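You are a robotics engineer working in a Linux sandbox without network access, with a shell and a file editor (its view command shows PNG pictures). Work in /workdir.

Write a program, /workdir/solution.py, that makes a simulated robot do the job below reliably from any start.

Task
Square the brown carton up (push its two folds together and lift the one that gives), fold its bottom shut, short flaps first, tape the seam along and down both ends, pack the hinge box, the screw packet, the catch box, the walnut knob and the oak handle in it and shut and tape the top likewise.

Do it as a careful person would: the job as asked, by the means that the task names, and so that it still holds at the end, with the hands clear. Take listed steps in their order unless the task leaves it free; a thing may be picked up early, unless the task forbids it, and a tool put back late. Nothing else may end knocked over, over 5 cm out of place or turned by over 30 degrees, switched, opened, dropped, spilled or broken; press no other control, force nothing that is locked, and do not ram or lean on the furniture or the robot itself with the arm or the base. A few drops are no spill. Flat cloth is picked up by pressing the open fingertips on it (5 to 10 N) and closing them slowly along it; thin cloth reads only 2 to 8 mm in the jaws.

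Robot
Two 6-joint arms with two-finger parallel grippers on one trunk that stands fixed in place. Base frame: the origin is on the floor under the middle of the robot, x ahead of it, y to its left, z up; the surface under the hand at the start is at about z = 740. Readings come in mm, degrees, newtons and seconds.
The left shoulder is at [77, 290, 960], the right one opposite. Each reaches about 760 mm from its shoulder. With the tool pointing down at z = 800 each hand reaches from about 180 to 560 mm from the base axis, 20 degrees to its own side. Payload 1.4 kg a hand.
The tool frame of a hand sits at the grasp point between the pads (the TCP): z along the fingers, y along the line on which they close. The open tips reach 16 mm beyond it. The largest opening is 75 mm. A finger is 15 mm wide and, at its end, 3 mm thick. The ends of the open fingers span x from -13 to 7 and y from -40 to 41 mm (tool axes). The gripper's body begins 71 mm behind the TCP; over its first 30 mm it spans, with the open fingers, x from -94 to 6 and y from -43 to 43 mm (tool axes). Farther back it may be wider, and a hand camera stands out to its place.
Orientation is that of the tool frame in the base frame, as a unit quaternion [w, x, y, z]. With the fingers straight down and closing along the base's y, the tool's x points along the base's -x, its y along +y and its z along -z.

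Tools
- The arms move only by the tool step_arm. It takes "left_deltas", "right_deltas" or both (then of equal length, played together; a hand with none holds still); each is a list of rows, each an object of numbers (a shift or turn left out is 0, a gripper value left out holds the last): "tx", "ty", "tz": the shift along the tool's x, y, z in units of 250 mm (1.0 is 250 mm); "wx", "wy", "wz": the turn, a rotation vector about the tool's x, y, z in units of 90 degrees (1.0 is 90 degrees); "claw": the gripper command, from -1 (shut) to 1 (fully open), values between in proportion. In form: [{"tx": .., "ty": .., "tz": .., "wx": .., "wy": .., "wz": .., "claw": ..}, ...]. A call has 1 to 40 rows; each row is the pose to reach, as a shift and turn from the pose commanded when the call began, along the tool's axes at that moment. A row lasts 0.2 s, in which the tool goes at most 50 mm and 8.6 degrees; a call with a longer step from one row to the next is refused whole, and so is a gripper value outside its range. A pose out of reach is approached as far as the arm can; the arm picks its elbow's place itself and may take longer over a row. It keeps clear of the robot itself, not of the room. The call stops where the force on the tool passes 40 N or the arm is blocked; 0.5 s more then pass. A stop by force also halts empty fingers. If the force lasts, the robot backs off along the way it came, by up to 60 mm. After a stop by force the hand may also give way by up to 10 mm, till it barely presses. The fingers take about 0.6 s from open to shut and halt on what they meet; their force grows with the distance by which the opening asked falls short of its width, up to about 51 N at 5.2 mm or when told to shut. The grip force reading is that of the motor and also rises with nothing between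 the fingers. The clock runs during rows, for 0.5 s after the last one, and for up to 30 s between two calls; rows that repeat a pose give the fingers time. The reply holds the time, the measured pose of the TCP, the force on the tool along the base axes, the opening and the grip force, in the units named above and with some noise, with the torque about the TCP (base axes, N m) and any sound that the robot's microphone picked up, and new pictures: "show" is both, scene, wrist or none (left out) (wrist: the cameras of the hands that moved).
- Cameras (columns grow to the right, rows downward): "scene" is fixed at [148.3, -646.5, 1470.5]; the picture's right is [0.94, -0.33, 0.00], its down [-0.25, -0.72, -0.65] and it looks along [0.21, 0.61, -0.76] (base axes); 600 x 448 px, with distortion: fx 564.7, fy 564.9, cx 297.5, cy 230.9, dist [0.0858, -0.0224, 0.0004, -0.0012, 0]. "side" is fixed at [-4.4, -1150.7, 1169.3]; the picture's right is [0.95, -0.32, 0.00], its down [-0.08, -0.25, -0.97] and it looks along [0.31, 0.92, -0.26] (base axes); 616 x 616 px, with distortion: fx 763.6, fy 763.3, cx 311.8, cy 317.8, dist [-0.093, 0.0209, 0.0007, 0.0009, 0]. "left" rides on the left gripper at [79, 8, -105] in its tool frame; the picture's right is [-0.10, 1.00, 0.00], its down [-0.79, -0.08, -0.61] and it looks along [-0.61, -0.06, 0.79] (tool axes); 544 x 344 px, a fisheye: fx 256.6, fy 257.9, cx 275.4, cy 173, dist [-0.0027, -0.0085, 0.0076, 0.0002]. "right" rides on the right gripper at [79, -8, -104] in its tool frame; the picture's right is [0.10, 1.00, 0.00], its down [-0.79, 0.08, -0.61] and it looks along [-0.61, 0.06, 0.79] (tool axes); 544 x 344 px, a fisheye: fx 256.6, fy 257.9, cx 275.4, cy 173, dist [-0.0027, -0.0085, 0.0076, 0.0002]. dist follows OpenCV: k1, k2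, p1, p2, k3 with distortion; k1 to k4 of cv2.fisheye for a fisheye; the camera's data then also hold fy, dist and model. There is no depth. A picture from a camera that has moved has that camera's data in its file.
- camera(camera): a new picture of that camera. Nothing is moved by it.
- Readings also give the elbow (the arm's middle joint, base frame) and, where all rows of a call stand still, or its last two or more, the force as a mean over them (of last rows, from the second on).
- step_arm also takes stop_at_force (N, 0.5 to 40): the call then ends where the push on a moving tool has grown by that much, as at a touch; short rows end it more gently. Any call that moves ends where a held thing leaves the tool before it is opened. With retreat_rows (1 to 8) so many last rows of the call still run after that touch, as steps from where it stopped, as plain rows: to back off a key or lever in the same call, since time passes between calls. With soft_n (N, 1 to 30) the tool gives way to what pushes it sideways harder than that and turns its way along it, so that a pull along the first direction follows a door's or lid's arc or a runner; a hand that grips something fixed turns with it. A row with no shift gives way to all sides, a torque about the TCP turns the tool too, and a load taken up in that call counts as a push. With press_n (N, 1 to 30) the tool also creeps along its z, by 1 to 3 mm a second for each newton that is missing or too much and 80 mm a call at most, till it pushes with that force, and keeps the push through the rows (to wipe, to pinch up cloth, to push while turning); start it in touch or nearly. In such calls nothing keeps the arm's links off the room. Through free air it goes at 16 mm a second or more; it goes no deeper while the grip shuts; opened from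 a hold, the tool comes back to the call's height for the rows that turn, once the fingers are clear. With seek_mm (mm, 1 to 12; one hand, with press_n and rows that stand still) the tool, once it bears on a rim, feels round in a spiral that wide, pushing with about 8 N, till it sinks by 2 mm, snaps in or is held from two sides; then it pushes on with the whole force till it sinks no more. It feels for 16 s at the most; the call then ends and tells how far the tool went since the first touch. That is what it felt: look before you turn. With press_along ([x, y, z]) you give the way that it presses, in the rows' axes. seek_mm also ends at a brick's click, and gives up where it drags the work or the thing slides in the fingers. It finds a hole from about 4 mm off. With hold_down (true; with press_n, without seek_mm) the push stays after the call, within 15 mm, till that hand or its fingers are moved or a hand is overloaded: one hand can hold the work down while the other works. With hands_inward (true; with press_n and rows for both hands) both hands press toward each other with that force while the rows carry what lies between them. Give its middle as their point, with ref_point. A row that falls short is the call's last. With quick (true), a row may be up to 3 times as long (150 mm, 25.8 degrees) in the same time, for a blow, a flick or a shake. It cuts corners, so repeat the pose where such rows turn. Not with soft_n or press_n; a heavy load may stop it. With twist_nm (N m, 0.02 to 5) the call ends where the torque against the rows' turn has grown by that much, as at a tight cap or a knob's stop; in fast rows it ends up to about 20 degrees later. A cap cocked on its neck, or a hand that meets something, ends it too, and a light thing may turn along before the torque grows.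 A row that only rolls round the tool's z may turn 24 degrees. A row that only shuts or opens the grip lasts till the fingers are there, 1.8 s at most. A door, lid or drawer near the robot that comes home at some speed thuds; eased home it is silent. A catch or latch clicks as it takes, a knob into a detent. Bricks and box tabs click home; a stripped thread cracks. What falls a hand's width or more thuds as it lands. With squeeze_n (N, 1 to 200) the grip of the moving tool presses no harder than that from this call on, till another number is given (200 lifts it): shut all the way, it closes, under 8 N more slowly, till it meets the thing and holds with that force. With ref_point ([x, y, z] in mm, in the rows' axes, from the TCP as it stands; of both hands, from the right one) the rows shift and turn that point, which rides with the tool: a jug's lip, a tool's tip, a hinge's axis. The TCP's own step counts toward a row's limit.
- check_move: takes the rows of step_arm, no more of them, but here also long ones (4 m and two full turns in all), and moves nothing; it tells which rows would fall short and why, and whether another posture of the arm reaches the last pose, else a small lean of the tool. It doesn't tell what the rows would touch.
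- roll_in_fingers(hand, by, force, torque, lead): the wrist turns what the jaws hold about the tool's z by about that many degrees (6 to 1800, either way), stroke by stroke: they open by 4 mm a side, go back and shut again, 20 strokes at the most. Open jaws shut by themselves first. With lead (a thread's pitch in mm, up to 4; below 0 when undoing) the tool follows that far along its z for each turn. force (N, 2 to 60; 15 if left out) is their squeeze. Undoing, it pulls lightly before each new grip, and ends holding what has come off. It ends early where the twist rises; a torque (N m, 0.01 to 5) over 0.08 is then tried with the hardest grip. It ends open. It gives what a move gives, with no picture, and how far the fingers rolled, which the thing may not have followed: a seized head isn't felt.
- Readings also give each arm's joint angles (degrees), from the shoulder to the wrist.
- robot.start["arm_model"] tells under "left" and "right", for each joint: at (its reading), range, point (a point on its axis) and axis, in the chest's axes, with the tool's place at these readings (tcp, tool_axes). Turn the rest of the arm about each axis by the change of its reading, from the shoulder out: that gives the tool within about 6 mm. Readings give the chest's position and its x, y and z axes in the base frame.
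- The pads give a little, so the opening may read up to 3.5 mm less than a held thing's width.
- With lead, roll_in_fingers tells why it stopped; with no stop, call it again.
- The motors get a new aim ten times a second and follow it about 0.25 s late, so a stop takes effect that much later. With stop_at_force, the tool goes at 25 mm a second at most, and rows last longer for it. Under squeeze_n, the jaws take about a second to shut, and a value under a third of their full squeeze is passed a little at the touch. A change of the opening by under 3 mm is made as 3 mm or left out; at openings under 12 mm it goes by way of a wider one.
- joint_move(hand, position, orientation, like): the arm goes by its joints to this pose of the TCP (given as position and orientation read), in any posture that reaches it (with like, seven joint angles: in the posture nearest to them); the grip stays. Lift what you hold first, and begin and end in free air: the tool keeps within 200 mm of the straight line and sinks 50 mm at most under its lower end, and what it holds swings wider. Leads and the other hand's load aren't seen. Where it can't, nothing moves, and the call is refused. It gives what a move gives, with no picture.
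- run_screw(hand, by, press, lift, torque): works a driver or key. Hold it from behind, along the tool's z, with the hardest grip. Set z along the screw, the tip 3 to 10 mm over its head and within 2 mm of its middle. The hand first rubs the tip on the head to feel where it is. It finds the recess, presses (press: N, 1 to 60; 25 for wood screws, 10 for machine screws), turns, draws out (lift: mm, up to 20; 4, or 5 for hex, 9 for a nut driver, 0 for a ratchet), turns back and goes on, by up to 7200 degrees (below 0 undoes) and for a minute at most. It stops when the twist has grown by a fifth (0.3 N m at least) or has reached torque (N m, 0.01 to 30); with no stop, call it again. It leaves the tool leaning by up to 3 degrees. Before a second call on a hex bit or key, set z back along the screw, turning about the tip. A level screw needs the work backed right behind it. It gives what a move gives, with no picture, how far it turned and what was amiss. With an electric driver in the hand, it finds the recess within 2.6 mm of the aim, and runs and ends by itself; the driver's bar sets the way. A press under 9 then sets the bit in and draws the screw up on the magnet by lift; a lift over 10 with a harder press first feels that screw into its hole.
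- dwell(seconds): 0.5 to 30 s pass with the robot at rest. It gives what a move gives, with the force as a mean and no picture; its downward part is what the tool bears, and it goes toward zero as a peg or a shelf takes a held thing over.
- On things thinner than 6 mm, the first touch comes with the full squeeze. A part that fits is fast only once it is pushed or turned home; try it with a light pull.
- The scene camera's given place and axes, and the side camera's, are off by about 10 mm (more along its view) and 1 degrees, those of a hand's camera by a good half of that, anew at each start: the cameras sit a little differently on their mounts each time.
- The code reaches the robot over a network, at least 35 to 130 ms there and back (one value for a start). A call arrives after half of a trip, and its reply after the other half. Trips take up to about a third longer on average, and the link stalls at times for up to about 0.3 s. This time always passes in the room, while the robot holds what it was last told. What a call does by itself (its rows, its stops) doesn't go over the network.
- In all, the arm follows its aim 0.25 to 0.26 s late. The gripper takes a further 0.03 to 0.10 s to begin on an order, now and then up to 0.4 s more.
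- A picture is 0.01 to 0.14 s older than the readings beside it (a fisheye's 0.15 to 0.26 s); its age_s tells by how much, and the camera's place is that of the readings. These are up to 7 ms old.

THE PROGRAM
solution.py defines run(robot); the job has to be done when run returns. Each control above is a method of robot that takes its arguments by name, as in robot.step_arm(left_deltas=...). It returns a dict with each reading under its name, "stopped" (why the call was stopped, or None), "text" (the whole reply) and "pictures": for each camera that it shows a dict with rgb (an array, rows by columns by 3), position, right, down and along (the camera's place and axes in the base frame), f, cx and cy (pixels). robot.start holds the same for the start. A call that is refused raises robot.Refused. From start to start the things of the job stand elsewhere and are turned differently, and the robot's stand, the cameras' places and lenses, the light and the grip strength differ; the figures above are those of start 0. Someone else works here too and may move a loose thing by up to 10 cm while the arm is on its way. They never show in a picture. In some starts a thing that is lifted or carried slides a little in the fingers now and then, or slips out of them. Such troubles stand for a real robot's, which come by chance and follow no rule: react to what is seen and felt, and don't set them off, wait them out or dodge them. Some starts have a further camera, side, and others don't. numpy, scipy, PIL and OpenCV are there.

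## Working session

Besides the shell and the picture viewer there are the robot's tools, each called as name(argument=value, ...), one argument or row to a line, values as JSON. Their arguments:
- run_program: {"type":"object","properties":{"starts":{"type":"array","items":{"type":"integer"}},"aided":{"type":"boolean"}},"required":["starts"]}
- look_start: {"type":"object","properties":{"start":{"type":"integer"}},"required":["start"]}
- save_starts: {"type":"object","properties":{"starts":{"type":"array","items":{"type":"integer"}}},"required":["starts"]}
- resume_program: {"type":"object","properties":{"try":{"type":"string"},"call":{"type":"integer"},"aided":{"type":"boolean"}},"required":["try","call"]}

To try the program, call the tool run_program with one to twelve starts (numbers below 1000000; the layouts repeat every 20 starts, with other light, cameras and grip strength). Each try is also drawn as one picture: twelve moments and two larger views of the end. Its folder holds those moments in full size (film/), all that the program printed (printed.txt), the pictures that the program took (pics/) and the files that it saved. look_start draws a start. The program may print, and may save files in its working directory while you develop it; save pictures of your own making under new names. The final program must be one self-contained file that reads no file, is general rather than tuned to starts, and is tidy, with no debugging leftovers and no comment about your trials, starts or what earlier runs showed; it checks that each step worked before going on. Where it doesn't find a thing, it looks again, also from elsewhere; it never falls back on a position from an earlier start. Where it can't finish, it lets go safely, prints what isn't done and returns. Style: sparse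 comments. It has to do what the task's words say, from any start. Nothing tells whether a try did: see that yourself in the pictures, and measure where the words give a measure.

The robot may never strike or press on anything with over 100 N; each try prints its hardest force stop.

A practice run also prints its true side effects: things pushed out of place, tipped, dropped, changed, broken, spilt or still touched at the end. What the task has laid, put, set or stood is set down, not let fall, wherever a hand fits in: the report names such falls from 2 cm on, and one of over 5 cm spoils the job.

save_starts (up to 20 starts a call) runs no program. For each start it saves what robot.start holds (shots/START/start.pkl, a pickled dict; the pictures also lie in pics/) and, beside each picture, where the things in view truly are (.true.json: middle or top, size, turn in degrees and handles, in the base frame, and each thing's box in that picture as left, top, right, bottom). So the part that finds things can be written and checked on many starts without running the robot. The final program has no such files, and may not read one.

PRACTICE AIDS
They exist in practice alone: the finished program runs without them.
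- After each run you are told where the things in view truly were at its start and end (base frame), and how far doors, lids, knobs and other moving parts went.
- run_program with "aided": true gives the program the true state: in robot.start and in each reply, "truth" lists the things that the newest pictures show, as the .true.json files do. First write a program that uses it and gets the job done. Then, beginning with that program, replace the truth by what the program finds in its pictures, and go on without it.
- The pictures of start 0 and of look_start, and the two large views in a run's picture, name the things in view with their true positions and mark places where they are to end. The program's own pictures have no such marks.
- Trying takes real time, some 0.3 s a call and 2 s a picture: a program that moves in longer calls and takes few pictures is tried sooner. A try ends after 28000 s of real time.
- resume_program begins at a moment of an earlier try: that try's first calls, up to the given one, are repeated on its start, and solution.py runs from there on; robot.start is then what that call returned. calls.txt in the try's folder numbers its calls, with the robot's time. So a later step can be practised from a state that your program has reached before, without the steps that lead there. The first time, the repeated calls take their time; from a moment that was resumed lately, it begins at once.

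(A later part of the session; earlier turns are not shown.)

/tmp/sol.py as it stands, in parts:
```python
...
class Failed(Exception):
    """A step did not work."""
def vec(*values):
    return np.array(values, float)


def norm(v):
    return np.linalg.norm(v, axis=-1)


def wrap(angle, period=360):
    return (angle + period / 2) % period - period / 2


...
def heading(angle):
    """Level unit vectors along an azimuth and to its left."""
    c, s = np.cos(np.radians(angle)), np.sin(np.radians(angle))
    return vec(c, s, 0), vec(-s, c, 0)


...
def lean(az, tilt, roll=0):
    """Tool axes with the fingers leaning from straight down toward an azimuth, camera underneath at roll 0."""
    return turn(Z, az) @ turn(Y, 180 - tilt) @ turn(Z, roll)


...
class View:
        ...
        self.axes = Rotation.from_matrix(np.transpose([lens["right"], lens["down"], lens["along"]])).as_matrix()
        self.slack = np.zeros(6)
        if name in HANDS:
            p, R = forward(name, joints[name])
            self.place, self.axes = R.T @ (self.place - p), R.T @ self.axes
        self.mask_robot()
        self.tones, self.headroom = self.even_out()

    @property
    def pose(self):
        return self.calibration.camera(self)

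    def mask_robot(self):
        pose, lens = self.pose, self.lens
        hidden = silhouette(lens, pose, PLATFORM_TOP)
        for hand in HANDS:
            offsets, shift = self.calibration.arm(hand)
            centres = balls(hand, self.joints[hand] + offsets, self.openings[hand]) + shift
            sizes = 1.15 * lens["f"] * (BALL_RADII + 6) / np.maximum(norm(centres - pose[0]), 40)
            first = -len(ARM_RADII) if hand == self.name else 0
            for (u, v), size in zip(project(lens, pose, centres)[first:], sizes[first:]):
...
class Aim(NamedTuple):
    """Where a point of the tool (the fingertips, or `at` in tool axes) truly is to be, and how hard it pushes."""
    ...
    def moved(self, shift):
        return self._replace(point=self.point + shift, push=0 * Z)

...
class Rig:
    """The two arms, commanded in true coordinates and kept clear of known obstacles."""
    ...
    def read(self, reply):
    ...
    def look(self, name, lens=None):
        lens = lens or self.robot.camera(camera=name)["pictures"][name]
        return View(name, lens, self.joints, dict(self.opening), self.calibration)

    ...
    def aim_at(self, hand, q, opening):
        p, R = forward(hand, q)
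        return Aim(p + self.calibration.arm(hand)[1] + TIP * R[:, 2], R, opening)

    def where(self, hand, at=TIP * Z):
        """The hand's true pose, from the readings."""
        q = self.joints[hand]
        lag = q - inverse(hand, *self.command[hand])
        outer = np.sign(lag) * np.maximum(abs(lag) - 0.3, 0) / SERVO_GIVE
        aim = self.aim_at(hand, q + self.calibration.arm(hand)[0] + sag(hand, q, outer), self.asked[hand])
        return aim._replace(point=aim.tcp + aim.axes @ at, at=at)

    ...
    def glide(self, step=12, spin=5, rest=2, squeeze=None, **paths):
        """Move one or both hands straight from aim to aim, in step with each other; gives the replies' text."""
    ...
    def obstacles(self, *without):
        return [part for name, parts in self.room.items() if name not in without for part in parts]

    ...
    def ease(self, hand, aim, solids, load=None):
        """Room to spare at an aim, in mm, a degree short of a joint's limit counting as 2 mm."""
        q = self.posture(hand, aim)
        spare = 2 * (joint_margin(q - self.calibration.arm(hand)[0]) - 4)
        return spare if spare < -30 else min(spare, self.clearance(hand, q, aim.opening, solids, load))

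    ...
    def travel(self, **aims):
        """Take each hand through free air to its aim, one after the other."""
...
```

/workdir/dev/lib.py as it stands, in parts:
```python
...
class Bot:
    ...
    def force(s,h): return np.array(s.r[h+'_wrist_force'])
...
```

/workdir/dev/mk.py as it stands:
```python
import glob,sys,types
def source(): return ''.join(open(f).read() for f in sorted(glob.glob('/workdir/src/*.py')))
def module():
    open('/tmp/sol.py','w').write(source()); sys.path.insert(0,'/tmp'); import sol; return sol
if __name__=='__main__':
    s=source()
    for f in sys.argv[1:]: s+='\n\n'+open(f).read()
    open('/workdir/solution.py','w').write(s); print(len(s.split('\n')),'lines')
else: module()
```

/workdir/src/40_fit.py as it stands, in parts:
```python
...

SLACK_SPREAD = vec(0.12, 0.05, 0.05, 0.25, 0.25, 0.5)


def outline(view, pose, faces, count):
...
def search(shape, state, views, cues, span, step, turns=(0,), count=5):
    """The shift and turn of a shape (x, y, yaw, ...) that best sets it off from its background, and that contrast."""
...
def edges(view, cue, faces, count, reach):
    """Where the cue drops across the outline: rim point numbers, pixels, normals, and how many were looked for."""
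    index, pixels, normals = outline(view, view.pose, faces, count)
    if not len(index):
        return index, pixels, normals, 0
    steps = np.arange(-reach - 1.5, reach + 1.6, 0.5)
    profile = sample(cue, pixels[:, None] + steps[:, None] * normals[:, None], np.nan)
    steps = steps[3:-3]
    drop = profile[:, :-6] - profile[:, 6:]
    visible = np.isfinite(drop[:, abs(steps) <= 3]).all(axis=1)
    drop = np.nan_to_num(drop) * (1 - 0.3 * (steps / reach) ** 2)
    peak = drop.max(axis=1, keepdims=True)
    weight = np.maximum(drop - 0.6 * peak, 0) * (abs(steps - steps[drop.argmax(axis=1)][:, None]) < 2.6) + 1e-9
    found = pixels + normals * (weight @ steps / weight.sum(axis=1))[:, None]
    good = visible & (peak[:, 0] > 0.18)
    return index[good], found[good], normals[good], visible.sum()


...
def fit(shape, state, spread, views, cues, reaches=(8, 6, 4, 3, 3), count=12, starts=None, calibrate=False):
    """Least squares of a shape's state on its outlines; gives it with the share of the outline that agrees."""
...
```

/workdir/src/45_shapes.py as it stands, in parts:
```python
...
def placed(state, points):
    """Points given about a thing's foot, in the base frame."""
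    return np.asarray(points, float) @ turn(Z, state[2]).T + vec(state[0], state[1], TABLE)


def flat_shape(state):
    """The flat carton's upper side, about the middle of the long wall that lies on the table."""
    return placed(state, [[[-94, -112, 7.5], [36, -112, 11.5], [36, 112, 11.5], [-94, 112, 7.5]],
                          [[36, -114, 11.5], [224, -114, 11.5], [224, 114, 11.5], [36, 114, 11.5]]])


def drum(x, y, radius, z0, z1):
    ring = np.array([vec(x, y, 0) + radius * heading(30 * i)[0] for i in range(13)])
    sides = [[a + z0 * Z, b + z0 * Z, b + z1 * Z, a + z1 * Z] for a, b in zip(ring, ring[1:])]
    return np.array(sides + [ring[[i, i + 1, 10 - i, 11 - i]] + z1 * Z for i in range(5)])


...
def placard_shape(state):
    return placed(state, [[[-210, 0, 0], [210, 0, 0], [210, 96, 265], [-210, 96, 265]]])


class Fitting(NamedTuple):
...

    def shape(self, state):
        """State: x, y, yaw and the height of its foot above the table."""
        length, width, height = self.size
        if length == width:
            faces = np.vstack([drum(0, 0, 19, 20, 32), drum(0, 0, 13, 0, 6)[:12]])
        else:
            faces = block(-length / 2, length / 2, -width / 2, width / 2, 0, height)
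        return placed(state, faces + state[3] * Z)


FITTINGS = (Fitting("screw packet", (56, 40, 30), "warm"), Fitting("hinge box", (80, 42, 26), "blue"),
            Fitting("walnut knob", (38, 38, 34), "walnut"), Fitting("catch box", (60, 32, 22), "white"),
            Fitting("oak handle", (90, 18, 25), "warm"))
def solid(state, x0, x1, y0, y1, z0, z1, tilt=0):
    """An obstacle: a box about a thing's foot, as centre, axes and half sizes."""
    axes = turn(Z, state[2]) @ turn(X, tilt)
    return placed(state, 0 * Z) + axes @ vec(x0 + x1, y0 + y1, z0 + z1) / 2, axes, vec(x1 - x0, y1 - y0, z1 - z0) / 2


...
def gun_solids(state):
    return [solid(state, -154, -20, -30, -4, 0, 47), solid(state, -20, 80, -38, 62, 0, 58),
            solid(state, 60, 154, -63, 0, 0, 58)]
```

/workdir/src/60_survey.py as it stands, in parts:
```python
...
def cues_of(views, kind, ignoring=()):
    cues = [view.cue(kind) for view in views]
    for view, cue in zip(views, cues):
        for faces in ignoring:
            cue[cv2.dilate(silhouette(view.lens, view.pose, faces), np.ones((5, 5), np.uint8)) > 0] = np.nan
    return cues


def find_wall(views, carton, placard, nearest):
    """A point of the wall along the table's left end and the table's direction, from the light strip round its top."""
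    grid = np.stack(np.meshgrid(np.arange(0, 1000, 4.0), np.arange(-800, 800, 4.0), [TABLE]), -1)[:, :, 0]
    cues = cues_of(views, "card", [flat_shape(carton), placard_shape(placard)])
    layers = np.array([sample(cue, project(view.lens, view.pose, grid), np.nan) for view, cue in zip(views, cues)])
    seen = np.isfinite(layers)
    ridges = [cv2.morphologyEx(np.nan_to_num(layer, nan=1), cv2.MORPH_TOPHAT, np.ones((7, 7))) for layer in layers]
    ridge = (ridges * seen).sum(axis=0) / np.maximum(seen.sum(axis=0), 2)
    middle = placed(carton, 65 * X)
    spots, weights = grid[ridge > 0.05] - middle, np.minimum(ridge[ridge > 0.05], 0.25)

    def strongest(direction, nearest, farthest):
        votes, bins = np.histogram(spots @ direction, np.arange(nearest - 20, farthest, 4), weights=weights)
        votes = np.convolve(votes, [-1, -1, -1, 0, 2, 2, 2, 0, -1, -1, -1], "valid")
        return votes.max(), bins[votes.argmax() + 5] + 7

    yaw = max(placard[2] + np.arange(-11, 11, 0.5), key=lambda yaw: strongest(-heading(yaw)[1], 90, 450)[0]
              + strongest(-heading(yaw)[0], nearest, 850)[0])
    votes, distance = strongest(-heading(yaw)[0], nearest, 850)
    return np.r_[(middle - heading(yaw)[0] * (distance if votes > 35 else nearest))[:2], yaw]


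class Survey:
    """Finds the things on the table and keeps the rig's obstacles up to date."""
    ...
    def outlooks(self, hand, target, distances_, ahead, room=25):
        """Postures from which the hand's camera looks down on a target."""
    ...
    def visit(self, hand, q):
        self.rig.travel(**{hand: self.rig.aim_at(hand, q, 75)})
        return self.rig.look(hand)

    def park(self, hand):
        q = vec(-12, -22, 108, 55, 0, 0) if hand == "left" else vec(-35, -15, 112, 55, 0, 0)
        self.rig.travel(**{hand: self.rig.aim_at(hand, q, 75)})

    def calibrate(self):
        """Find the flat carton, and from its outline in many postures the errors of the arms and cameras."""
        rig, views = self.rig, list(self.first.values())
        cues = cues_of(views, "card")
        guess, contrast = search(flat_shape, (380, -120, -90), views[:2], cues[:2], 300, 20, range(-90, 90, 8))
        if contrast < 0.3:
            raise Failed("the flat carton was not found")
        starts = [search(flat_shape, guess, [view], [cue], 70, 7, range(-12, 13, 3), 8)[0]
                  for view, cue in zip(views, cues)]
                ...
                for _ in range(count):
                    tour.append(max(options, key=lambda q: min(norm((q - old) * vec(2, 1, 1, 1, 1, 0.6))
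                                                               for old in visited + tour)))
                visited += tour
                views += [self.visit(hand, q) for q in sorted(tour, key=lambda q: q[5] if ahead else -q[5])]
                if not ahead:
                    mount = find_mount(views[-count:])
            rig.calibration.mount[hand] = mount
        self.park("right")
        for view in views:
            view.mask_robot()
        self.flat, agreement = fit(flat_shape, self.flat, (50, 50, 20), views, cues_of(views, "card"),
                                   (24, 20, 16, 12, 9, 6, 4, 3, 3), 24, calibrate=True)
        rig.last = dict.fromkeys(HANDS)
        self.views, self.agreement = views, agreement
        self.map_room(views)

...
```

```bash
cd /workdir && python3 - <<'E'
p='src/45_shapes.py'; s=open(p).read()
a=s.index('def flat_shape'); b=s.index('def drum')
s=s[:a]+'''def flat_shape(state):
    """The flat carton's four panels, about the middle of the long wall that lies on the table."""
    panels = (-94, 7.5, 36, 11.5, 112), (36, 11.5, 224, 11.5, 114), (-94, 0.5, 94, 0.5, 114), (94, 0.5, 224, 4, 112)
    return placed(state, [[[x0, -y, z0], [x1, -y, z1], [x1, y, z1], [x0, y, z0]] for x0, z0, x1, z1, y in panels])


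'''+s[b:]
open(p,'w').write(s)
p='src/40_fit.py'; s=open(p).read()
s=s.replace("found = pixels + normals * (weight @ steps / weight.sum(axis=1))[:, None]","found = pixels + normals * (weight @ steps / weight.sum(axis=1) - BLOOM)[:, None]")
s=s.replace("0.25, 0.25, 0.5)\n","0.25, 0.25, 0.5)\nBLOOM = 0.3\n")
open(p,'w').write(s)
p='src/60_survey.py'; s=open(p).read()
a=s.index('    def park'); b=s.index('    def calibrate')
s=s[:a]+'''    def overlook(self, hand, target, count=1, distances_=(300, 380)):
        """Pictures of a target from a near outlook, then from others with a different line of sight."""
        options, views, sights = self.outlooks(hand, target, distances_, 55), [], []
        for _ in range(count if options else 0):
            here = self.rig.joints[hand]
            q, sight = min(options, key=lambda option: norm((option[0] - here) * vec(1, 1, 1, 0.7, 0.7, 0.5))
                           + 200 * option[1][2] - 300 * min([0.45] + [norm(option[1] - old) for old in sights]))
            sights.append(sight)
            views.append(self.visit(hand, q))
        return views

    def park(self, hand):
        q = vec(-10, -8, 108, 75, 0, 0) if hand == "left" else vec(-60, -8, 108, 75, 0, 0)
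        self.rig.travel(**{hand: self.rig.aim_at(hand, q, 75)})

'''+s[b:]
s=s.replace('''        self.park("right")
        for view in views:''','''        for view in views:''')
s+='''
    def find_gun(self, ignoring):
        """Look for the tape gun to the right of the carton, or where it lay before."""
        right, back = heading(self.wall[2])
        first = placed(self.flat, 65 * X) + 350 * right if self.gun is None else placed(self.gun, 0 * Z)
        for shift in (0 * Z, -120 * back, 150 * right, 150 * back):
            views = self.overlook("right", first + shift)
            state, contrast = search(gun_shape, np.r_[(first + shift)[:2], 0], views,
                                     cues_of(views, "blue", ignoring), 200, 8, range(0, 360, 8))
            LOG('gun search', state, contrast)
            if contrast > 0.35:
                views = self.overlook("right", placed(state, vec(-30, 0, 30)), 2, (250, 310))
                self.gun, agreement = refine(gun_shape, state, (20, 20, 10), views, cues_of(views, "blue"))
                LOG('gun', self.gun, agreement)
                if agreement > 0.5:
                    self.rig.room["gun"] = gun_solids(self.gun)
                    return self.gun
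        raise Failed("the tape gun was not found")

    def find_fittings(self, wanted, ignoring):
        """Look for fittings to the left of the carton until all are found."""
        right, back = heading(self.wall[2])
        first = placed(self.flat, 65 * X) + 70 * back
        first += right * ((placed(self.wall, 240 * X) - first) @ right)
        found, views = {}, []
        for shift in (0 * Z, -110 * back, 110 * back, 130 * right, -80 * right):
            target = first + shift
            views = views[-1:] + self.overlook("left", target, 1, (380, 450))
            for fitting in wanted:
                if fitting not in found:
                    taken = [other.shape(state) for other, state in found.items()]
                    cues = cues_of(views, fitting.cue, [*ignoring, *taken, placard_shape(self.placard)])
                    state, contrast = search(fitting.shape, np.r_[target[:2], 0, 8], views, cues, 260, 6, fitting.turns)
                    state, agreement = refine(fitting.shape, state, (10, 10, 10, 2), views, cues)
                    LOG(fitting.name, state, contrast, agreement)
                    if contrast > 0.35 and agreement > 0.6:
                        found[fitting] = state
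            if len(found) == len(wanted):
                break
        for fitting, state in found.items():
            self.note(fitting, state)
        return found

    def note(self, fitting, state):
        length, width, height = fitting.size
        self.fittings[fitting] = state
        self.rig.room[fitting] = [solid(state, -length / 2, length / 2, -width / 2, width / 2, 0, state[3] + height)]
'''
s=s.replace('''def find_wall''','''def refine(shape, state, spread, views, cues):
    state = search(shape, state, views, cues, 12, 3, range(-9, 10, 3), 8)[0]
    return fit(shape, state, spread, views, cues, (6, 4, 3, 3))


def find_wall''')
open(p,'w').write(s)
p='src/45_shapes.py'; s=open(p).read()
s=s.replace('''    def shape(self, state):''','''    @property
    def turns(self):
        return (0,) if self.size[0] == self.size[1] else range(0, 180, 10)

    def shape(self, state):''')
open(p,'w').write(s)
E
cat > dev/spy.py <<'E'
import pickle,time,os,traceback,sys
np.set_printoptions(precision=1,suppress=True,linewidth=220)
SPY=None
def LOG(*a):
    s=' '.join(f'{x:.2f}' if isinstance(x,(float,np.floating)) else str(x) for x in a)
    if SPY: open('log.txt','a').write(f'{SPY.n} {s}\n')
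    else: print(s)
def TRUE():
    if not SPY or not SPY.T: return ''
    s=SPY; c=s.T.get('brown carton',{})
    o=f"| C{c.get('centre')} y{c.get('yaw')} t{c.get('tilt')}{'' if 'brown carton' in s.fresh else '?'} ".replace('.0','')
    for k,t in sorted(s.T.items(),key=lambda kv:kv[0].split()[::-1]):
        if 'now' in t and 'back wall' not in k: o+=''.join(w[0] for w in k.split())[:2]+f"{t['now']:.0f}{'' if k in s.fresh else '?'} "
    return o
def PEEK(*a,cam='scene'):
    if SPY and SPY.aided: SPY.camera(cam); LOG(*a,TRUE())
    else: LOG(*a)
class Spy:
    def __init__(s,robot):
        s.r=robot; s.n=0; s.T={}; s.fresh=set(); s.Refused=robot.Refused; s.start=robot.start; s.aided='truth' in robot.start; s.see(robot.start)
    def see(s,r):
        if r.get('truth') and r.get('pictures'):
            s.fresh={t['name'].replace('brown carton ','') for t in r['truth']}
            for t in r['truth']: s.T[t['name'].replace('brown carton ','')]=t
    def call(s,k,**kw):
        r=getattr(s.r,k)(**kw); s.n+=1; s.see(r)
        if k!='camera':
            e=[l for l in r['text'].split('\n') if not l.startswith(('stops so far','clock','left_','right_','chest','left joints allow','right joints allow'))]
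            if e: LOG('  >',' ; '.join(e)[:400])
        return r
    def camera(s,camera): return s.call('camera',camera=camera)
    def __getattr__(s,k): return lambda **kw: s.call(k,**kw)
def spy(robot):
    global SPY
    SPY=Spy(robot); os.makedirs('views',exist_ok=True); look=Rig.look
    def look2(rig,name,lens=None):
        v=look(rig,name,lens); v.n=SPY.n
        L={k:x for k,x in v.lens.items() if k!='rgb'}; L['jpg']=cv2.imencode('.jpg',v.lens['rgb'],[1,97,cv2.IMWRITE_JPEG_SAMPLING_FACTOR,cv2.IMWRITE_JPEG_SAMPLING_FACTOR_444])[1]
        pickle.dump((name,L,dict(rig.joints),dict(rig.opening),rig.calibration.values,rig.calibration.mount,SPY.T,SPY.fresh),open(f'views/{SPY.n:03d}_{name}.pkl','wb'))
        return v
    Rig.look=look2
    return SPY
E
cat > /tmp/probe.py <<'E'
def run(robot):
    t=time.time(); rig=Rig(spy(robot)); S=Survey(rig); T=SPY.T
    try:
        S.calibrate(); c=T['brown carton']
        LOG(S.flat-vec(*c['centre'][:2],c['yaw']),S.agreement,rig.calibration.mount,round(time.time()-t))
        pickle.dump(dict(flat=S.flat,wall=S.wall,placard=S.placard),open('room.pkl','wb'))
        S.find_gun([]); c=T['blue tape gun']; LOG('ERR gun',S.gun-vec(*c['centre'][:2],c['yaw']),round(time.time()-t))
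        S.find_fittings(FITTINGS,[flat_shape(S.flat)])
        for F,s in S.fittings.items(): c=T[F.name]; LOG('ERR',F.name,s[:2]-c['centre'][:2],wrap(s[2]-c['yaw'],180),round(time.time()-t))
        pickle.dump(dict(flat=S.flat,wall=S.wall,placard=S.placard,gun=S.gun,fittings={F.name:s for F,s in S.fittings.items()},values=rig.calibration.values,T=T),open('room.pkl','wb'))
        yaw=S.flat[2]
        for h,x,Rs in (('left',-125,(lean(yaw,42,-90),lean(-50,25,0),lean(-60,40,90))),('right',250,(lean(yaw+180,42,90),lean(0,10,0),lean(30,35,0)))):
            for R in Rs:
                a=Aim(placed(S.flat,vec(x,0,25)),R,0)
                if rig.ease(h,a.moved(-10*Z),rig.obstacles())<3: continue
                rig.travel(**{h:a}); e=rig.where(h).point-a.point; z=[]
                for F in (3,6): rig.glide(step=6,**{h:a.moved(-25*Z)._replace(push=-F*Z)}); z.append(rig.where(h).point[2]-740)
                LOG('TOUCH',h,e,vec(*z),rig.force[h]); rig.glide(**{h:a.moved(30*Z)})
    except Failed as e: print('FAILED',e); LOG(traceback.format_exc())
E
python3 dev/mk.py dev/spy.py /tmp/probe.py
```

```text
971 lines
```

run_program(
  starts=[2,3,4,6,8,10],
  aided=true,
)

```text
start 2: the program ran to its end; ended at 147 s after 68 calls; force stops 0; side effects: none; picture: runs/065_start2/film.png
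truly, at the start (base frame, mm): brown carton middle [403.0, -121.0, 742.0], turned -77.0 degrees; hinge box middle [443.0, 331.0, 761.0], turned 74.0 degrees; brown carton inside top [362.0, -131.0, 808.0], turned -77.0 degrees; screw packet middle [536.0, 320.0, 763.0], turned 85.0 degrees; catch box middle [516.0, 219.0, 759.0], turned 78.0 degrees; walnut knob middle [421.0, 223.0, 765.0], turned -10.0 degrees; oak handle middle [454.0, 131.0, 760.0], turned -4.0 degrees; brown carton left bottom flap middle [320.0, -109.0, 748.0], turned to 0.0 degrees (shut 90.0, open 0.0); brown carton front bottom flap middle [323.0, -139.0, 742.0], turned to 0.0 degrees (shut 90.0, open 0.0); brown carton left wall middle [396.0, -92.0, 748.0], turned to 2.0 degrees (shut 90.0, open 0.0); brown carton left top flap middle [471.0, -74.0, 748.0], turned to 0.0 degrees (shut 90.0, open 0.0); brown carton back bottom flap middle [353.0, -266.0, 750.0], turned to 0.0 degrees (shut 90.0, open 0.0); brown carton front top flap middle [482.0, -103.0, 742.0], turned to 0.0 degrees (shut 90.0, open 0.0); brown carton back wall middle [432.0, -248.0, 750.0], turned to 178.0 degrees (shut 90.0, open 0.0); brown carton right bottom flap middle [363.0, -294.0, 744.0], turned to -0.0 degrees (shut 90.0, open 0.0); brown carton right wall middle [439.0, -277.0, 744.0], turned to 2.0 degrees (shut 90.0, open 0.0)
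truly, at the end (base frame, mm): brown carton middle [403.0, -121.0, 742.0], turned -77.0 degrees; hinge box middle [443.0, 331.0, 761.0], turned 74.0 degrees; brown carton inside top [362.0, -131.0, 808.0], turned -77.0 degrees; screw packet middle [536.0, 320.0, 763.0], turned 85.0 degrees; catch box middle [516.0, 219.0, 759.0], turned 78.0 degrees; walnut knob middle [421.0, 223.0, 765.0], turned -10.0 degrees; oak handle middle [454.0, 131.0, 760.0], turned -4.0 degrees; brown carton right wall middle [439.0, -277.0, 744.0], turned to 2.0 degrees (shut 90.0, open 0.0); brown carton left wall middle [396.0, -92.0, 748.0], turned to 2.0 degrees (shut 90.0, open 0.0); brown carton right bottom flap middle [363.0, -294.0, 744.0], turned to -0.0 degrees (shut 90.0, open 0.0); brown carton back wall middle [432.0, -248.0, 750.0], turned to 178.0 degrees (shut 90.0, open 0.0); brown carton right top flap middle [514.0, -259.0, 744.0], turned to -0.0 degrees (shut 90.0, open 0.0); brown carton left bottom flap middle [320.0, -109.0, 748.0], turned to 0.0 degrees (shut 90.0, open 0.0); brown carton left top flap middle [471.0, -74.0, 748.0], turned to 0.0 degrees (shut 90.0, open 0.0); brown carton back bottom flap middle [353.0, -266.0, 750.0], turned to 0.0 degrees (shut 90.0, open 0.0); brown carton back top flap middle [511.0, -229.0, 750.0], turned to 0.0 degrees (shut 90.0, open 0.0)
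truly, parts that move: brown carton left bottom flap turns from 90 (shut) to 0 (open) degrees: 0 at the start, 0 to 0 on the way, 0 at the end; brown carton front bottom flap turns from 90 (shut) to 0 (open) degrees: 0 at the start, 0 to 0 on the way, 0 at the end; brown carton left wall turns from 90 (shut) to 0 (open) degrees: 2 at the start, 2 to 2 on the way, 2 at the end; brown carton left top flap turns from 90 (shut) to 0 (open) degrees: 0 at the start, 0 to 0 on the way, 0 at the end; brown carton back bottom flap turns from 90 (shut) to 0 (open) degrees: 0 at the start, 0 to 0 on the way, 0 at the end; brown carton front top flap turns from 90 (shut) to 0 (open) degrees: 0 at the start, 0 to 0 on the way, 0 at the end; brown carton back wall turns from 90 (shut) to 0 (open) degrees: 178 at the start, 178 to 178 on the way, 178 at the end; brown carton right bottom flap turns from 90 (shut) to 0 (open) degrees: -0 at the start, -0 to -0 on the way, -0 at the end

start 3: the program ran to its end; ended at 130 s after 58 calls; force stops 1, the hardest at 55 N; side effects: none; picture: runs/065_start3/film.png
truly, at the start (base frame, mm): brown carton middle [397.0, -117.0, 742.0], turned -92.0 degrees; hinge box middle [420.0, 314.0, 761.0], turned 48.0 degrees; brown carton inside top [354.0, -115.0, 808.0], turned -92.0 degrees; screw packet middle [499.0, 263.0, 763.0], turned 59.0 degrees; catch box middle [436.0, 181.0, 759.0], turned 52.0 degrees; walnut knob middle [353.0, 226.0, 765.0], turned -36.0 degrees; oak handle middle [342.0, 129.0, 760.0], turned -30.0 degrees; fittings board middle [404.0, 214.0, 744.0], turned -36.0 degrees; brown carton left bottom flap middle [320.0, -84.0, 748.0], turned to 0.0 degrees (shut 90.0, open 0.0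); brown carton front bottom flap middle [315.0, -114.0, 742.0], turned to 0.0 degrees (shut 90.0, open 0.0); brown carton left wall middle [397.0, -87.0, 748.0], turned to 2.0 degrees (shut 90.0, open 0.0); brown carton back bottom flap middle [311.0, -244.0, 750.0], turned to 0.0 degrees (shut 90.0, open 0.0); brown carton right bottom flap middle [314.0, -274.0, 744.0], turned to -0.0 degrees (shut 90.0, open 0.0); brown carton back wall middle [393.0, -246.0, 750.0], turned to 178.0 degrees (shut 90.0, open 0.0); brown carton left top flap middle [475.0, -89.0, 748.0], turned to 0.0 degrees (shut 90.0, open 0.0); brown carton right wall middle [392.0, -277.0, 744.0], turned to 2.0 degrees (shut 90.0, open 0.0)
truly, at the end (base frame, mm): hinge box middle [420.0, 314.0, 761.0], turned 48.0 degrees; brown carton inside top [354.0, -115.0, 808.0], turned -92.0 degrees; screw packet middle [499.0, 263.0, 763.0], turned 59.0 degrees; catch box middle [436.0, 181.0, 759.0], turned 52.0 degrees; walnut knob middle [353.0, 226.0, 765.0], turned -36.0 degrees; oak handle middle [342.0, 129.0, 760.0], turned -30.0 degrees; brown carton left wall middle [397.0, -87.0, 748.0], turned to 2.0 degrees (shut 90.0, open 0.0); brown carton left bottom flap middle [320.0, -84.0, 748.0], turned to 0.0 degrees (shut 90.0, open 0.0); brown carton left top flap middle [475.0, -89.0, 748.0], turned to 0.0 degrees (shut 90.0, open 0.0); brown carton front bottom flap middle [315.0, -114.0, 742.0], turned to 0.0 degrees (shut 90.0, open 0.0); brown carton front top flap middle [478.0, -119.0, 742.0], turned to 0.0 degrees (shut 90.0, open 0.0); fittings board middle [404.0, 214.0, 744.0], turned -36.0 degrees; blue tape gun middle [406.0, -487.0, 769.0], turned -2.0 degrees; brown carton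 back wall middle [393.0, -246.0, 750.0], turned to 178.0 degrees (shut 90.0, open 0.0); brown carton back bottom flap middle [311.0, -244.0, 750.0], turned to 0.0 degrees (shut 90.0, open 0.0); brown carton back top flap middle [474.0, -249.0, 750.0], turned to 0.0 degrees (shut 90.0, open 0.0)
truly, parts that move: brown carton left bottom flap turns from 90 (shut) to 0 (open) degrees: 0 at the start, 0 to 0 on the way, 0 at the end; brown carton front bottom flap turns from 90 (shut) to 0 (open) degrees: 0 at the start, 0 to 0 on the way, 0 at the end; brown carton left wall turns from 90 (shut) to 0 (open) degrees: 2 at the start, 2 to 2 on the way, 2 at the end; brown carton back bottom flap turns from 90 (shut) to 0 (open) degrees: 0 at the start, 0 to 0 on the way, 0 at the end; brown carton right bottom flap turns from 90 (shut) to 0 (open) degrees: -0 at the start, -0 to -0 on the way, -0 at the end; brown carton back wall turns from 90 (shut) to 0 (open) degrees: 178 at the start, 178 to 178 on the way, 178 at the end; brown carton left top flap turns from 90 (shut) to 0 (open) degrees: 0 at the start, 0 to 0 on the way, 0 at the end; brown carton right wall turns from 90 (shut) to 0 (open) degrees: 2 at the start, 2 to 2 on the way, 2 at the end
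FAILED a move ended early: stopped in row 8 (left hand): the force on the tool passed its limit at 55 N (the readings are from after the stop); the commanded pose is now the measured one

start 4: the program ran to its end; ended at 73 s after 35 calls; force stops 0; side effects: none; picture: runs/065_start4/film.png
truly, at the start (base frame, mm): brown carton middle [357.0, -202.0, 742.0], turned -98.0 degrees; hinge box middle [494.0, 306.0, 761.0], turned 52.0 degrees; brown carton inside top [315.0, -196.0, 808.0], turned -98.0 degrees; screw packet middle [576.0, 261.0, 763.0], turned 63.0 degrees; catch box middle [520.0, 175.0, 759.0], turned 56.0 degrees; walnut knob middle [434.0, 214.0, 765.0], turned -32.0 degrees; oak handle middle [430.0, 116.0, 760.0], turned -26.0 degrees; brown carton left bottom flap middle [284.0, -162.0, 748.0], turned to 0.0 degrees (shut 90.0, open 0.0); brown carton left wall middle [361.0, -172.0, 748.0], turned to 2.0 degrees (shut 90.0, open 0.0); brown carton front bottom flap middle [276.0, -191.0, 742.0], turned to 0.0 degrees (shut 90.0, open 0.0); brown carton left top flap middle [438.0, -183.0, 748.0], turned to 0.0 degrees (shut 90.0, open 0.0); brown carton front top flap middle [438.0, -213.0, 742.0], turned to 0.0 degrees (shut 90.0, open 0.0); brown carton back bottom flap middle [259.0, -320.0, 750.0], turned to 0.0 degrees (shut 90.0, open 0.0); brown carton back wall middle [339.0, -331.0, 750.0], turned to 178.0 degrees (shut 90.0, open 0.0); brown carton right bottom flap middle [258.0, -350.0, 744.0], turned to -0.0 degrees (shut 90.0, open 0.0); brown carton right wall middle [335.0, -361.0, 744.0], turned to 2.0 degrees (shut 90.0, open 0.0)
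truly, at the end (base frame, mm): brown carton middle [357.0, -202.0, 742.0], turned -98.0 degrees; hinge box middle [494.0, 306.0, 761.0], turned 52.0 degrees; brown carton inside top [315.0, -196.0, 808.0], turned -98.0 degrees; screw packet middle [576.0, 261.0, 763.0], turned 63.0 degrees; catch box middle [520.0, 175.0, 759.0], turned 56.0 degrees; walnut knob middle [434.0, 214.0, 765.0], turned -32.0 degrees; oak handle middle [430.0, 116.0, 760.0], turned -26.0 degrees; brown carton back bottom flap middle [259.0, -320.0, 750.0], turned to 0.0 degrees (shut 90.0, open 0.0); brown carton right bottom flap middle [258.0, -350.0, 744.0], turned to -0.0 degrees (shut 90.0, open 0.0); brown carton front bottom flap middle [276.0, -191.0, 742.0], turned to 0.0 degrees (shut 90.0, open 0.0); brown carton back wall middle [339.0, -331.0, 750.0], turned to 178.0 degrees (shut 90.0, open 0.0); brown carton left bottom flap middle [284.0, -162.0, 748.0], turned to 0.0 degrees (shut 90.0, open 0.0); brown carton right wall middle [335.0, -361.0, 744.0], turned to 2.0 degrees (shut 90.0, open 0.0); brown carton left wall middle [361.0, -172.0, 748.0], turned to 2.0 degrees (shut 90.0, open 0.0); brown carton back top flap middle [420.0, -342.0, 750.0], turned to 0.0 degrees (shut 90.0, open 0.0); brown carton right top flap middle [412.0, -371.0, 744.0], turned to -0.0 degrees (shut 90.0, open 0.0)
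truly, parts that move: brown carton left bottom flap turns from 90 (shut) to 0 (open) degrees: 0 at the start, 0 to 0 on the way, 0 at the end; brown carton left wall turns from 90 (shut) to 0 (open) degrees: 2 at the start, 2 to 2 on the way, 2 at the end; brown carton front bottom flap turns from 90 (shut) to 0 (open) degrees: 0 at the start, 0 to 0 on the way, 0 at the end; brown carton left top flap turns from 90 (shut) to 0 (open) degrees: 0 at the start, 0 to 0 on the way, 0 at the end; brown carton front top flap turns from 90 (shut) to 0 (open) degrees: 0 at the start, 0 to 0 on the way, 0 at the end; brown carton back bottom flap turns from 90 (shut) to 0 (open) degrees: 0 at the start, 0 to 0 on the way, 0 at the end; brown carton back wall turns from 90 (shut) to 0 (open) degrees: 178 at the start, 178 to 178 on the way, 178 at the end; brown carton right bottom flap turns from 90 (shut) to 0 (open) degrees: -0 at the start, -0 to -0 on the way, -0 at the end
FAILED a move ended early: out of reach

start 6: the program ran to its end; ended at 143 s after 63 calls; force stops 1, the hardest at 43 N; side effects: none; picture: runs/065_start6/film.png
truly, at the start (base frame, mm): brown carton middle [455.0, -164.0, 742.0], turned -58.0 degrees; hinge box middle [527.0, 140.0, 761.0], turned -55.0 degrees; brown carton inside top [419.0, -186.0, 808.0], turned -58.0 degrees; screw packet middle [460.0, 74.0, 763.0], turned -44.0 degrees; catch box middle [393.0, 153.0, 759.0], turned -51.0 degrees; walnut knob middle [456.0, 224.0, 765.0], turned -139.0 degrees; oak handle middle [364.0, 256.0, 760.0], turned -133.0 degrees; brown carton left bottom flap middle [373.0, -180.0, 748.0], turned to 0.0 degrees (shut 90.0, open 0.0); brown carton front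 bottom flap middle [386.0, -207.0, 742.0], turned to 0.0 degrees (shut 90.0, open 0.0); brown carton left wall middle [439.0, -138.0, 748.0], turned to 2.0 degrees (shut 90.0, open 0.0); brown carton back bottom flap middle [455.0, -317.0, 750.0], turned to 0.0 degrees (shut 90.0, open 0.0); brown carton right bottom flap middle [474.0, -341.0, 744.0], turned to -0.0 degrees (shut 90.0, open 0.0); brown carton back wall middle [524.0, -274.0, 750.0], turned to 178.0 degrees (shut 90.0, open 0.0); brown carton left top flap middle [505.0, -97.0, 748.0], turned to 0.0 degrees (shut 90.0, open 0.0); brown carton front top flap middle [524.0, -121.0, 742.0], turned to 0.0 degrees (shut 90.0, open 0.0); brown carton right wall middle [540.0, -300.0, 744.0], turned to 2.0 degrees (shut 90.0, open 0.0)
truly, at the end (base frame, mm): brown carton middle [455.0, -164.0, 742.0], turned -58.0 degrees; hinge box middle [527.0, 140.0, 761.0], turned -55.0 degrees; brown carton inside top [419.0, -186.0, 808.0], turned -58.0 degrees; screw packet middle [460.0, 74.0, 763.0], turned -44.0 degrees; catch box middle [393.0, 153.0, 759.0], turned -51.0 degrees; walnut knob middle [456.0, 224.0, 765.0], turned -139.0 degrees; oak handle middle [364.0, 256.0, 760.0], turned -133.0 degrees; brown carton left wall middle [439.0, -138.0, 748.0], turned to 2.0 degrees (shut 90.0, open 0.0); brown carton left top flap middle [505.0, -97.0, 748.0], turned to 0.0 degrees (shut 90.0, open 0.0); brown carton left bottom flap middle [373.0, -180.0, 748.0], turned to 0.0 degrees (shut 90.0, open 0.0); brown carton front top flap middle [524.0, -121.0, 742.0], turned to 0.0 degrees (shut 90.0, open 0.0); brown carton front bottom flap middle [386.0, -207.0, 742.0], turned to 0.0 degrees (shut 90.0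, open 0.0); blue tape gun middle [471.0, -483.0, 769.0], turned 24.0 degrees; fittings board middle [433.0, 177.0, 744.0], turned -139.0 degrees; brown carton back wall middle [524.0, -274.0, 750.0], turned to 178.0 degrees (shut 90.0, open 0.0); brown carton right bottom flap middle [474.0, -341.0, 744.0], turned to -0.0 degrees (shut 90.0, open 0.0)
truly, parts that move: brown carton left bottom flap turns from 90 (shut) to 0 (open) degrees: 0 at the start, 0 to 0 on the way, 0 at the end; brown carton front bottom flap turns from 90 (shut) to 0 (open) degrees: 0 at the start, 0 to 0 on the way, 0 at the end; brown carton left wall turns from 90 (shut) to 0 (open) degrees: 2 at the start, 2 to 2 on the way, 2 at the end; brown carton back bottom flap turns from 90 (shut) to 0 (open) degrees: 0 at the start, 0 to 0 on the way, 0 at the end; brown carton right bottom flap turns from 90 (shut) to 0 (open) degrees: -0 at the start, -0 to -0 on the way, -0 at the end; brown carton back wall turns from 90 (shut) to 0 (open) degrees: 178 at the start, 178 to 178 on the way, 178 at the end; brown carton left top flap turns from 90 (shut) to 0 (open) degrees: 0 at the start, 0 to 0 on the way, 0 at the end; brown carton front top flap turns from 90 (shut) to 0 (open) degrees: 0 at the start, 0 to 0 on the way, 0 at the end
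FAILED a move ended early: stopped in row 8 (left hand): the force on the tool passed its limit at 43 N (the readings are from after the stop); the commanded pose is now the measured one

start 8: the program ran to its end; ended at 146 s after 68 calls; force stops 0; side effects: none; picture: runs/065_start8/film.png
truly, at the start (base frame, mm): brown carton middle [465.0, -179.0, 742.0], turned -92.0 degrees; hinge box middle [516.0, 198.0, 761.0], turned 154.0 degrees; brown carton inside top [423.0, -178.0, 808.0], turned -92.0 degrees; screw packet middle [544.0, 288.0, 763.0], turned 165.0 degrees; catch box middle [639.0, 250.0, 759.0], turned 158.0 degrees; walnut knob middle [618.0, 158.0, 765.0], turned 70.0 degrees; oak handle middle [714.0, 173.0, 760.0], turned 76.0 degrees; brown carton left bottom flap middle [388.0, -146.0, 748.0], turned to 0.0 degrees (shut 90.0, open 0.0); brown carton front bottom flap middle [384.0, -176.0, 742.0], turned to 0.0 degrees (shut 90.0, open 0.0); brown carton left wall middle [466.0, -149.0, 748.0], turned to 2.0 degrees (shut 90.0, open 0.0); brown carton back bottom flap middle [380.0, -306.0, 750.0], turned to 0.0 degrees (shut 90.0, open 0.0); brown carton right bottom flap middle [383.0, -336.0, 744.0], turned to -0.0 degrees (shut 90.0, open 0.0); brown carton back wall middle [461.0, -309.0, 750.0], turned to 178.0 degrees (shut 90.0, open 0.0); brown carton left top flap middle [543.0, -151.0, 748.0], turned to 0.0 degrees (shut 90.0, open 0.0); brown carton right wall middle [460.0, -339.0, 744.0], turned to 2.0 degrees (shut 90.0, open 0.0); brown carton front top flap middle [546.0, -181.0, 742.0], turned to 0.0 degrees (shut 90.0, open 0.0)
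truly, at the end (base frame, mm): brown carton middle [465.0, -179.0, 742.0], turned -92.0 degrees; hinge box middle [516.0, 198.0, 761.0], turned 154.0 degrees; brown carton inside top [423.0, -178.0, 808.0], turned -92.0 degrees; screw packet middle [544.0, 288.0, 763.0], turned 165.0 degrees; catch box middle [639.0, 250.0, 759.0], turned 158.0 degrees; walnut knob middle [618.0, 158.0, 765.0], turned 70.0 degrees; oak handle middle [714.0, 173.0, 760.0], turned 76.0 degrees; brown carton right wall middle [460.0, -339.0, 744.0], turned to 2.0 degrees (shut 90.0, open 0.0); blue tape gun middle [443.0, -552.0, 769.0], turned 20.0 degrees; brown carton left wall middle [466.0, -149.0, 748.0], turned to 2.0 degrees (shut 90.0, open 0.0); brown carton right bottom flap middle [383.0, -336.0, 744.0], turned to -0.0 degrees (shut 90.0, open 0.0); brown carton back wall middle [461.0, -309.0, 750.0], turned to 178.0 degrees (shut 90.0, open 0.0); brown carton left bottom flap middle [388.0, -146.0, 748.0], turned to 0.0 degrees (shut 90.0, open 0.0); brown carton right top flap middle [538.0, -341.0, 744.0], turned to -0.0 degrees (shut 90.0, open 0.0); brown carton left top flap middle [543.0, -151.0, 748.0], turned to 0.0 degrees (shut 90.0, open 0.0); brown carton back bottom flap middle [380.0, -306.0, 750.0], turned to 0.0 degrees (shut 90.0, open 0.0)
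truly, parts that move: brown carton left bottom flap turns from 90 (shut) to 0 (open) degrees: 0 at the start, 0 to 0 on the way, 0 at the end; brown carton front bottom flap turns from 90 (shut) to 0 (open) degrees: 0 at the start, 0 to 0 on the way, 0 at the end; brown carton left wall turns from 90 (shut) to 0 (open) degrees: 2 at the start, 2 to 2 on the way, 2 at the end; brown carton back bottom flap turns from 90 (shut) to 0 (open) degrees: 0 at the start, 0 to 0 on the way, 0 at the end; brown carton right bottom flap turns from 90 (shut) to 0 (open) degrees: -0 at the start, -0 to -0 on the way, -0 at the end; brown carton back wall turns from 90 (shut) to 0 (open) degrees: 178 at the start, 178 to 178 on the way, 178 at the end; brown carton left top flap turns from 90 (shut) to 0 (open) degrees: 0 at the start, 0 to 0 on the way, 0 at the end; brown carton right wall turns from 90 (shut) to 0 (open) degrees: 2 at the start, 2 to 2 on the way, 2 at the end

start 10: the program ran to its end; ended at 67 s after 33 calls; force stops 0; side effects: none; picture: runs/065_start10/film.png
truly, at the start (base frame, mm): brown carton middle [390.0, -185.0, 742.0], turned -111.0 degrees; hinge box middle [609.0, 149.0, 761.0], turned -39.0 degrees; brown carton inside top [350.0, -169.0, 808.0], turned -111.0 degrees; screw packet middle [562.0, 67.0, 763.0], turned -28.0 degrees; catch box middle [476.0, 125.0, 759.0], turned -35.0 degrees; walnut knob middle [517.0, 210.0, 765.0], turned -123.0 degrees; oak handle middle [420.0, 216.0, 760.0], turned -117.0 degrees; brown carton left bottom flap middle [329.0, -128.0, 748.0], turned to 0.0 degrees (shut 90.0, open 0.0); brown carton front bottom flap middle [314.0, -155.0, 742.0], turned to 0.0 degrees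 (shut 90.0, open 0.0); brown carton back bottom flap middle [266.0, -276.0, 750.0], turned to 0.0 degrees (shut 90.0, open 0.0); brown carton left wall middle [401.0, -157.0, 748.0], turned to 2.0 degrees (shut 90.0, open 0.0); brown carton back wall middle [342.0, -306.0, 750.0], turned to 178.0 degrees (shut 90.0, open 0.0); brown carton right bottom flap middle [259.0, -305.0, 744.0], turned to -0.0 degrees (shut 90.0, open 0.0); fittings board middle [508.0, 159.0, 744.0], turned -123.0 degrees; brown carton right wall middle [331.0, -334.0, 744.0], turned to 2.0 degrees (shut 90.0, open 0.0); brown carton left top flap middle [473.0, -185.0, 748.0], turned to 0.0 degrees (shut 90.0, open 0.0)
truly, at the end (base frame, mm): brown carton middle [390.0, -185.0, 742.0], turned -111.0 degrees; hinge box middle [609.0, 149.0, 761.0], turned -39.0 degrees; brown carton inside top [350.0, -169.0, 808.0], turned -111.0 degrees; screw packet middle [562.0, 67.0, 763.0], turned -28.0 degrees; catch box middle [476.0, 125.0, 759.0], turned -35.0 degrees; walnut knob middle [517.0, 210.0, 765.0], turned -123.0 degrees; oak handle middle [420.0, 216.0, 760.0], turned -117.0 degrees; brown carton back bottom flap middle [266.0, -276.0, 750.0], turned to 0.0 degrees (shut 90.0, open 0.0); brown carton right bottom flap middle [259.0, -305.0, 744.0], turned to -0.0 degrees (shut 90.0, open 0.0); brown carton back wall middle [342.0, -306.0, 750.0], turned to 178.0 degrees (shut 90.0, open 0.0); brown carton right wall middle [331.0, -334.0, 744.0], turned to 2.0 degrees (shut 90.0, open 0.0); brown carton front bottom flap middle [314.0, -155.0, 742.0], turned to 0.0 degrees (shut 90.0, open 0.0); brown carton left bottom flap middle [329.0, -128.0, 748.0], turned to 0.0 degrees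 (shut 90.0, open 0.0); brown carton back top flap middle [418.0, -335.0, 750.0], turned to 0.0 degrees (shut 90.0, open 0.0); brown carton right top flap middle [403.0, -362.0, 744.0], turned to -0.0 degrees (shut 90.0, open 0.0); brown carton left wall middle [401.0, -157.0, 748.0], turned to 2.0 degrees (shut 90.0, open 0.0)
truly, parts that move: brown carton left bottom flap turns from 90 (shut) to 0 (open) degrees: 0 at the start, 0 to 0 on the way, 0 at the end; brown carton front bottom flap turns from 90 (shut) to 0 (open) degrees: 0 at the start, 0 to 0 on the way, 0 at the end; brown carton back bottom flap turns from 90 (shut) to 0 (open) degrees: 0 at the start, 0 to 0 on the way, 0 at the end; brown carton left wall turns from 90 (shut) to 0 (open) degrees: 2 at the start, 2 to 2 on the way, 2 at the end; brown carton back wall turns from 90 (shut) to 0 (open) degrees: 178 at the start, 178 to 178 on the way, 178 at the end; brown carton right bottom flap turns from 90 (shut) to 0 (open) degrees: -0 at the start, -0 to -0 on the way, -0 at the end; brown carton right wall turns from 90 (shut) to 0 (open) degrees: 2 at the start, 2 to 2 on the way, 2 at the end; brown carton left top flap turns from 90 (shut) to 0 (open) degrees: 0 at the start, 0 to 0 on the way, 0 at the end
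FAILED a move ended early: out of reach
```

```bash
cd /workdir && for s in 2 3 4 6 8 10; do echo "== $s"; grep -v -E '^\s|Traceback|^$|Failed' runs/065_start$s/log.txt | cut -c1-330 | sed 's/array//g; s/  */ /g'; done
```

```text
== 2
38 [-2.6 -1.9 -0.2] 0.98 {'left': ([-4.8, -2.6, 7.3]), 'right': ([-5.2, 2.4, 3.6])} 78
40 gun search [ 522.3 -552.3 0. ] 0.75
44 gun [ 517.5 -548.3 -2. ] 0.82
44 ERR gun [-1.5 -6.3 -1. ] 90
46 screw packet [534.3 319.3 82.8 8. ] 0.80 0.85
46 hinge box [442. 333.3 72.4 7. ] 0.83 1.00
46 walnut knob [417.6 224.7 3.2 8.3] 0.79 1.00
46 catch box [515.6 219.2 77. 4.7] 0.95 1.00
46 oak handle [485.3 166.3 85.1 7.9] 0.74 0.39
48 oak handle [449.2 132.8 -4.5 6.3] 0.91 0.93
48 ERR screw packet [-1.7 -0.7] -2.24 104
48 ERR hinge box [-1. 2.3] -1.64 104
48 ERR walnut knob [-3.4 1.7] 13.17 104
48 ERR catch box [-0.4 0.2] -0.95 104
48 ERR oak handle [-4.8 1.8] -0.48 104
51 TOUCH left [1.9 0.9 3.2] [-2.8 -2.7] [0.1 3. 9.7]
55 TOUCH left [-1.1 -0.6 -0.2] [0.5 0.2] [-2.4 3.5 12.6]
59 TOUCH left [ 1.4 1.6 -0.9] [-1. -1.4] [-10.5 10.5 22.7]
63 TOUCH right [1.2 0.2 0.8] [1. 0.5] [0.2 0. 8.6]
67 TOUCH right [-0.5 0.2 -1.5] [3.3 3.2] [-7.5 -3.3 23. ]
== 3
38 [-3.7 -1.7 0.6] 0.94 {'left': ([-0.2, -0.4, -1.2]), 'right': ([-2.3, -2.7, -0.3])} 79
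40 gun search [ 412.7 -501.5 352. ] 0.59
44 gun [ 406.2 -494. 357.3] 0.91
44 ERR gun [ 0.2 -7. 359.3] 91
46 screw packet [492.7 262.6 58.6 11.3] 0.95 1.00
46 hinge box [416.1 313.8 49.6 9.8] 0.87 1.00
46 walnut knob [454. 282.7 2.6 8. ] 0.26 0.34
46 catch box [432. 180.5 52.4 9.1] 0.78 1.00
46 oak handle [680.3 448.7 -5. 7.9] 0.63 0.28
48 walnut knob [347.3 223.8 -8.2 12.3] 0.58 0.99
48 oak handle [338. 126.8 150.8 8.9] 0.75 0.96
48 ERR screw packet [-6.3 -0.4] -0.37 106
48 ERR hinge box [-3.9 -0.2] 1.64 106
48 ERR catch box [-4. -0.5] 0.43 106
48 ERR walnut knob [-5.7 -2.2] 27.83 106
48 ERR oak handle [-4. -2.2] 0.84 106
51 TOUCH left [ 0.8 0.9 -0.5] [1.7 1.7] [ 1. 3.3 10.1]
55 TOUCH left [-2. 1.4 -2.6] [3.9 3.9] [-3. 3.2 20.9]
58 > stopped in row 8 (left hand): the force on the tool passed its limit at 55 N (the readings are from after the stop); the commanded pose is now the measured one
== 4
35 > right hand out of reach, approached as far as the arm can: row 14 (row 14: the arm would meet the robot's body; short by 3.0 mm and 5.0 degrees)
== 6
39 [-2. 3.8 0.2] 0.93 {'left': ([-2.5, -3.1, 4.5]), 'right': ([ 1. , 5.4, -10. ])} 75
41 gun search [ 470.8 -484.5 24. ] 0.90
45 gun [ 474.1 -483. 23.2] 0.87
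45 ERR gun [ 3.1 0. -0.8] 90
47 screw packet [389.7 264.4 137.1 8.2] 0.46 0.24
47 hinge box [522.9 146. 125.2 8. ] 0.68 1.00
47 walnut knob [450.2 228.3 4.7 11.2] 0.50 1.00
47 catch box [768.1 75.4 -6. 8. ] 0.44 0.00
47 oak handle [358.2 262.2 48.1 7.9] 0.75 0.95
49 screw packet [254.9 415.7 2.1 6.1] 0.31 0.30
49 catch box [390.2 158.3 131.6 7.5] 0.36 1.00
51 screw packet [779. 94.6 107.9 7.8] 0.34 0.66
53 screw packet [454.1 81.9 138.2 10. ] 0.71 1.00
53 ERR hinge box [-4.1 6. ] 0.15 120
53 ERR walnut knob [-5.8 4.3] -36.31 120
53 ERR oak handle [-5.8 6.2] 1.13 120
53 ERR catch box [-2.8 5.3] 2.55 120
53 ERR screw packet [-5.9 7.9] 2.21 120
56 TOUCH left [-2.1 -0. 1.7] [2.1 1.8] [-7.2 14.1 23.1]
60 TOUCH left [ 0.8 -0.9 0.7] [3.7 3.4] [-2.8 2. 16.5]
63 > stopped in row 8 (left hand): the force on the tool passed its limit at 43 N (the readings are from after the stop); the commanded pose is now the measured one
== 8
38 [-2.6 1.4 -0.1] 0.96 {'left': ([-0.9, 3.9, 6.6]), 'right': ([-3.7, 3.1, -1.7])} 71
40 gun search [ 443.5 -560.2 16. ] 0.75
44 gun [ 443.1 -553.5 18.5] 0.78
44 ERR gun [ 0.1 -1.5 -1.5] 83
46 screw packet [542.9 290. 164.5 9.4] 0.94 0.91
46 hinge box [514.6 201.4 152.8 6.5] 0.98 1.00
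46 walnut knob [611.3 159.6 -6.3 7.5] 0.85 1.00
46 catch box [641.2 251.5 163.5 6.1] 0.84 0.58
46 oak handle [710.8 172.8 78.2 7.6] 0.83 0.89
48 catch box [650.2 253.4 162.3 7.3] 0.63 0.64
48 ERR screw packet [-1.1 2. ] -0.46 100
48 ERR hinge box [-1.4 3.4] -1.22 100
48 ERR walnut knob [-6.7 1.6] -76.26 100
48 ERR oak handle [-3.2 -0.2] 2.18 100
48 ERR catch box [11.2 3.4] 4.27 100
51 TOUCH left [-5.3 -1.8 0.3] [-1. -1.4] [-2.2 2.1 6.3]
55 TOUCH left [-0.6 1.2 -1. ] [1.4 1.2] [-0.6 1.4 12.7]
59 TOUCH left [-0.3 1. -2.3] [1.2 1.8] [-12.5 9.2 24.5]
63 TOUCH right [ 0.8 -0.7 0.6] [0.5 0.4] [ 0.8 -0.6 10.9]
67 TOUCH right [-1.2 0.4 -0.6] [3.4 2.7] [-7.4 -3.5 24.6]
== 10
33 > right hand out of reach, approached as far as the arm can: row 22 (row 22: the arm would meet the robot's body; short by 4.0 mm and 7.0 degrees)
```

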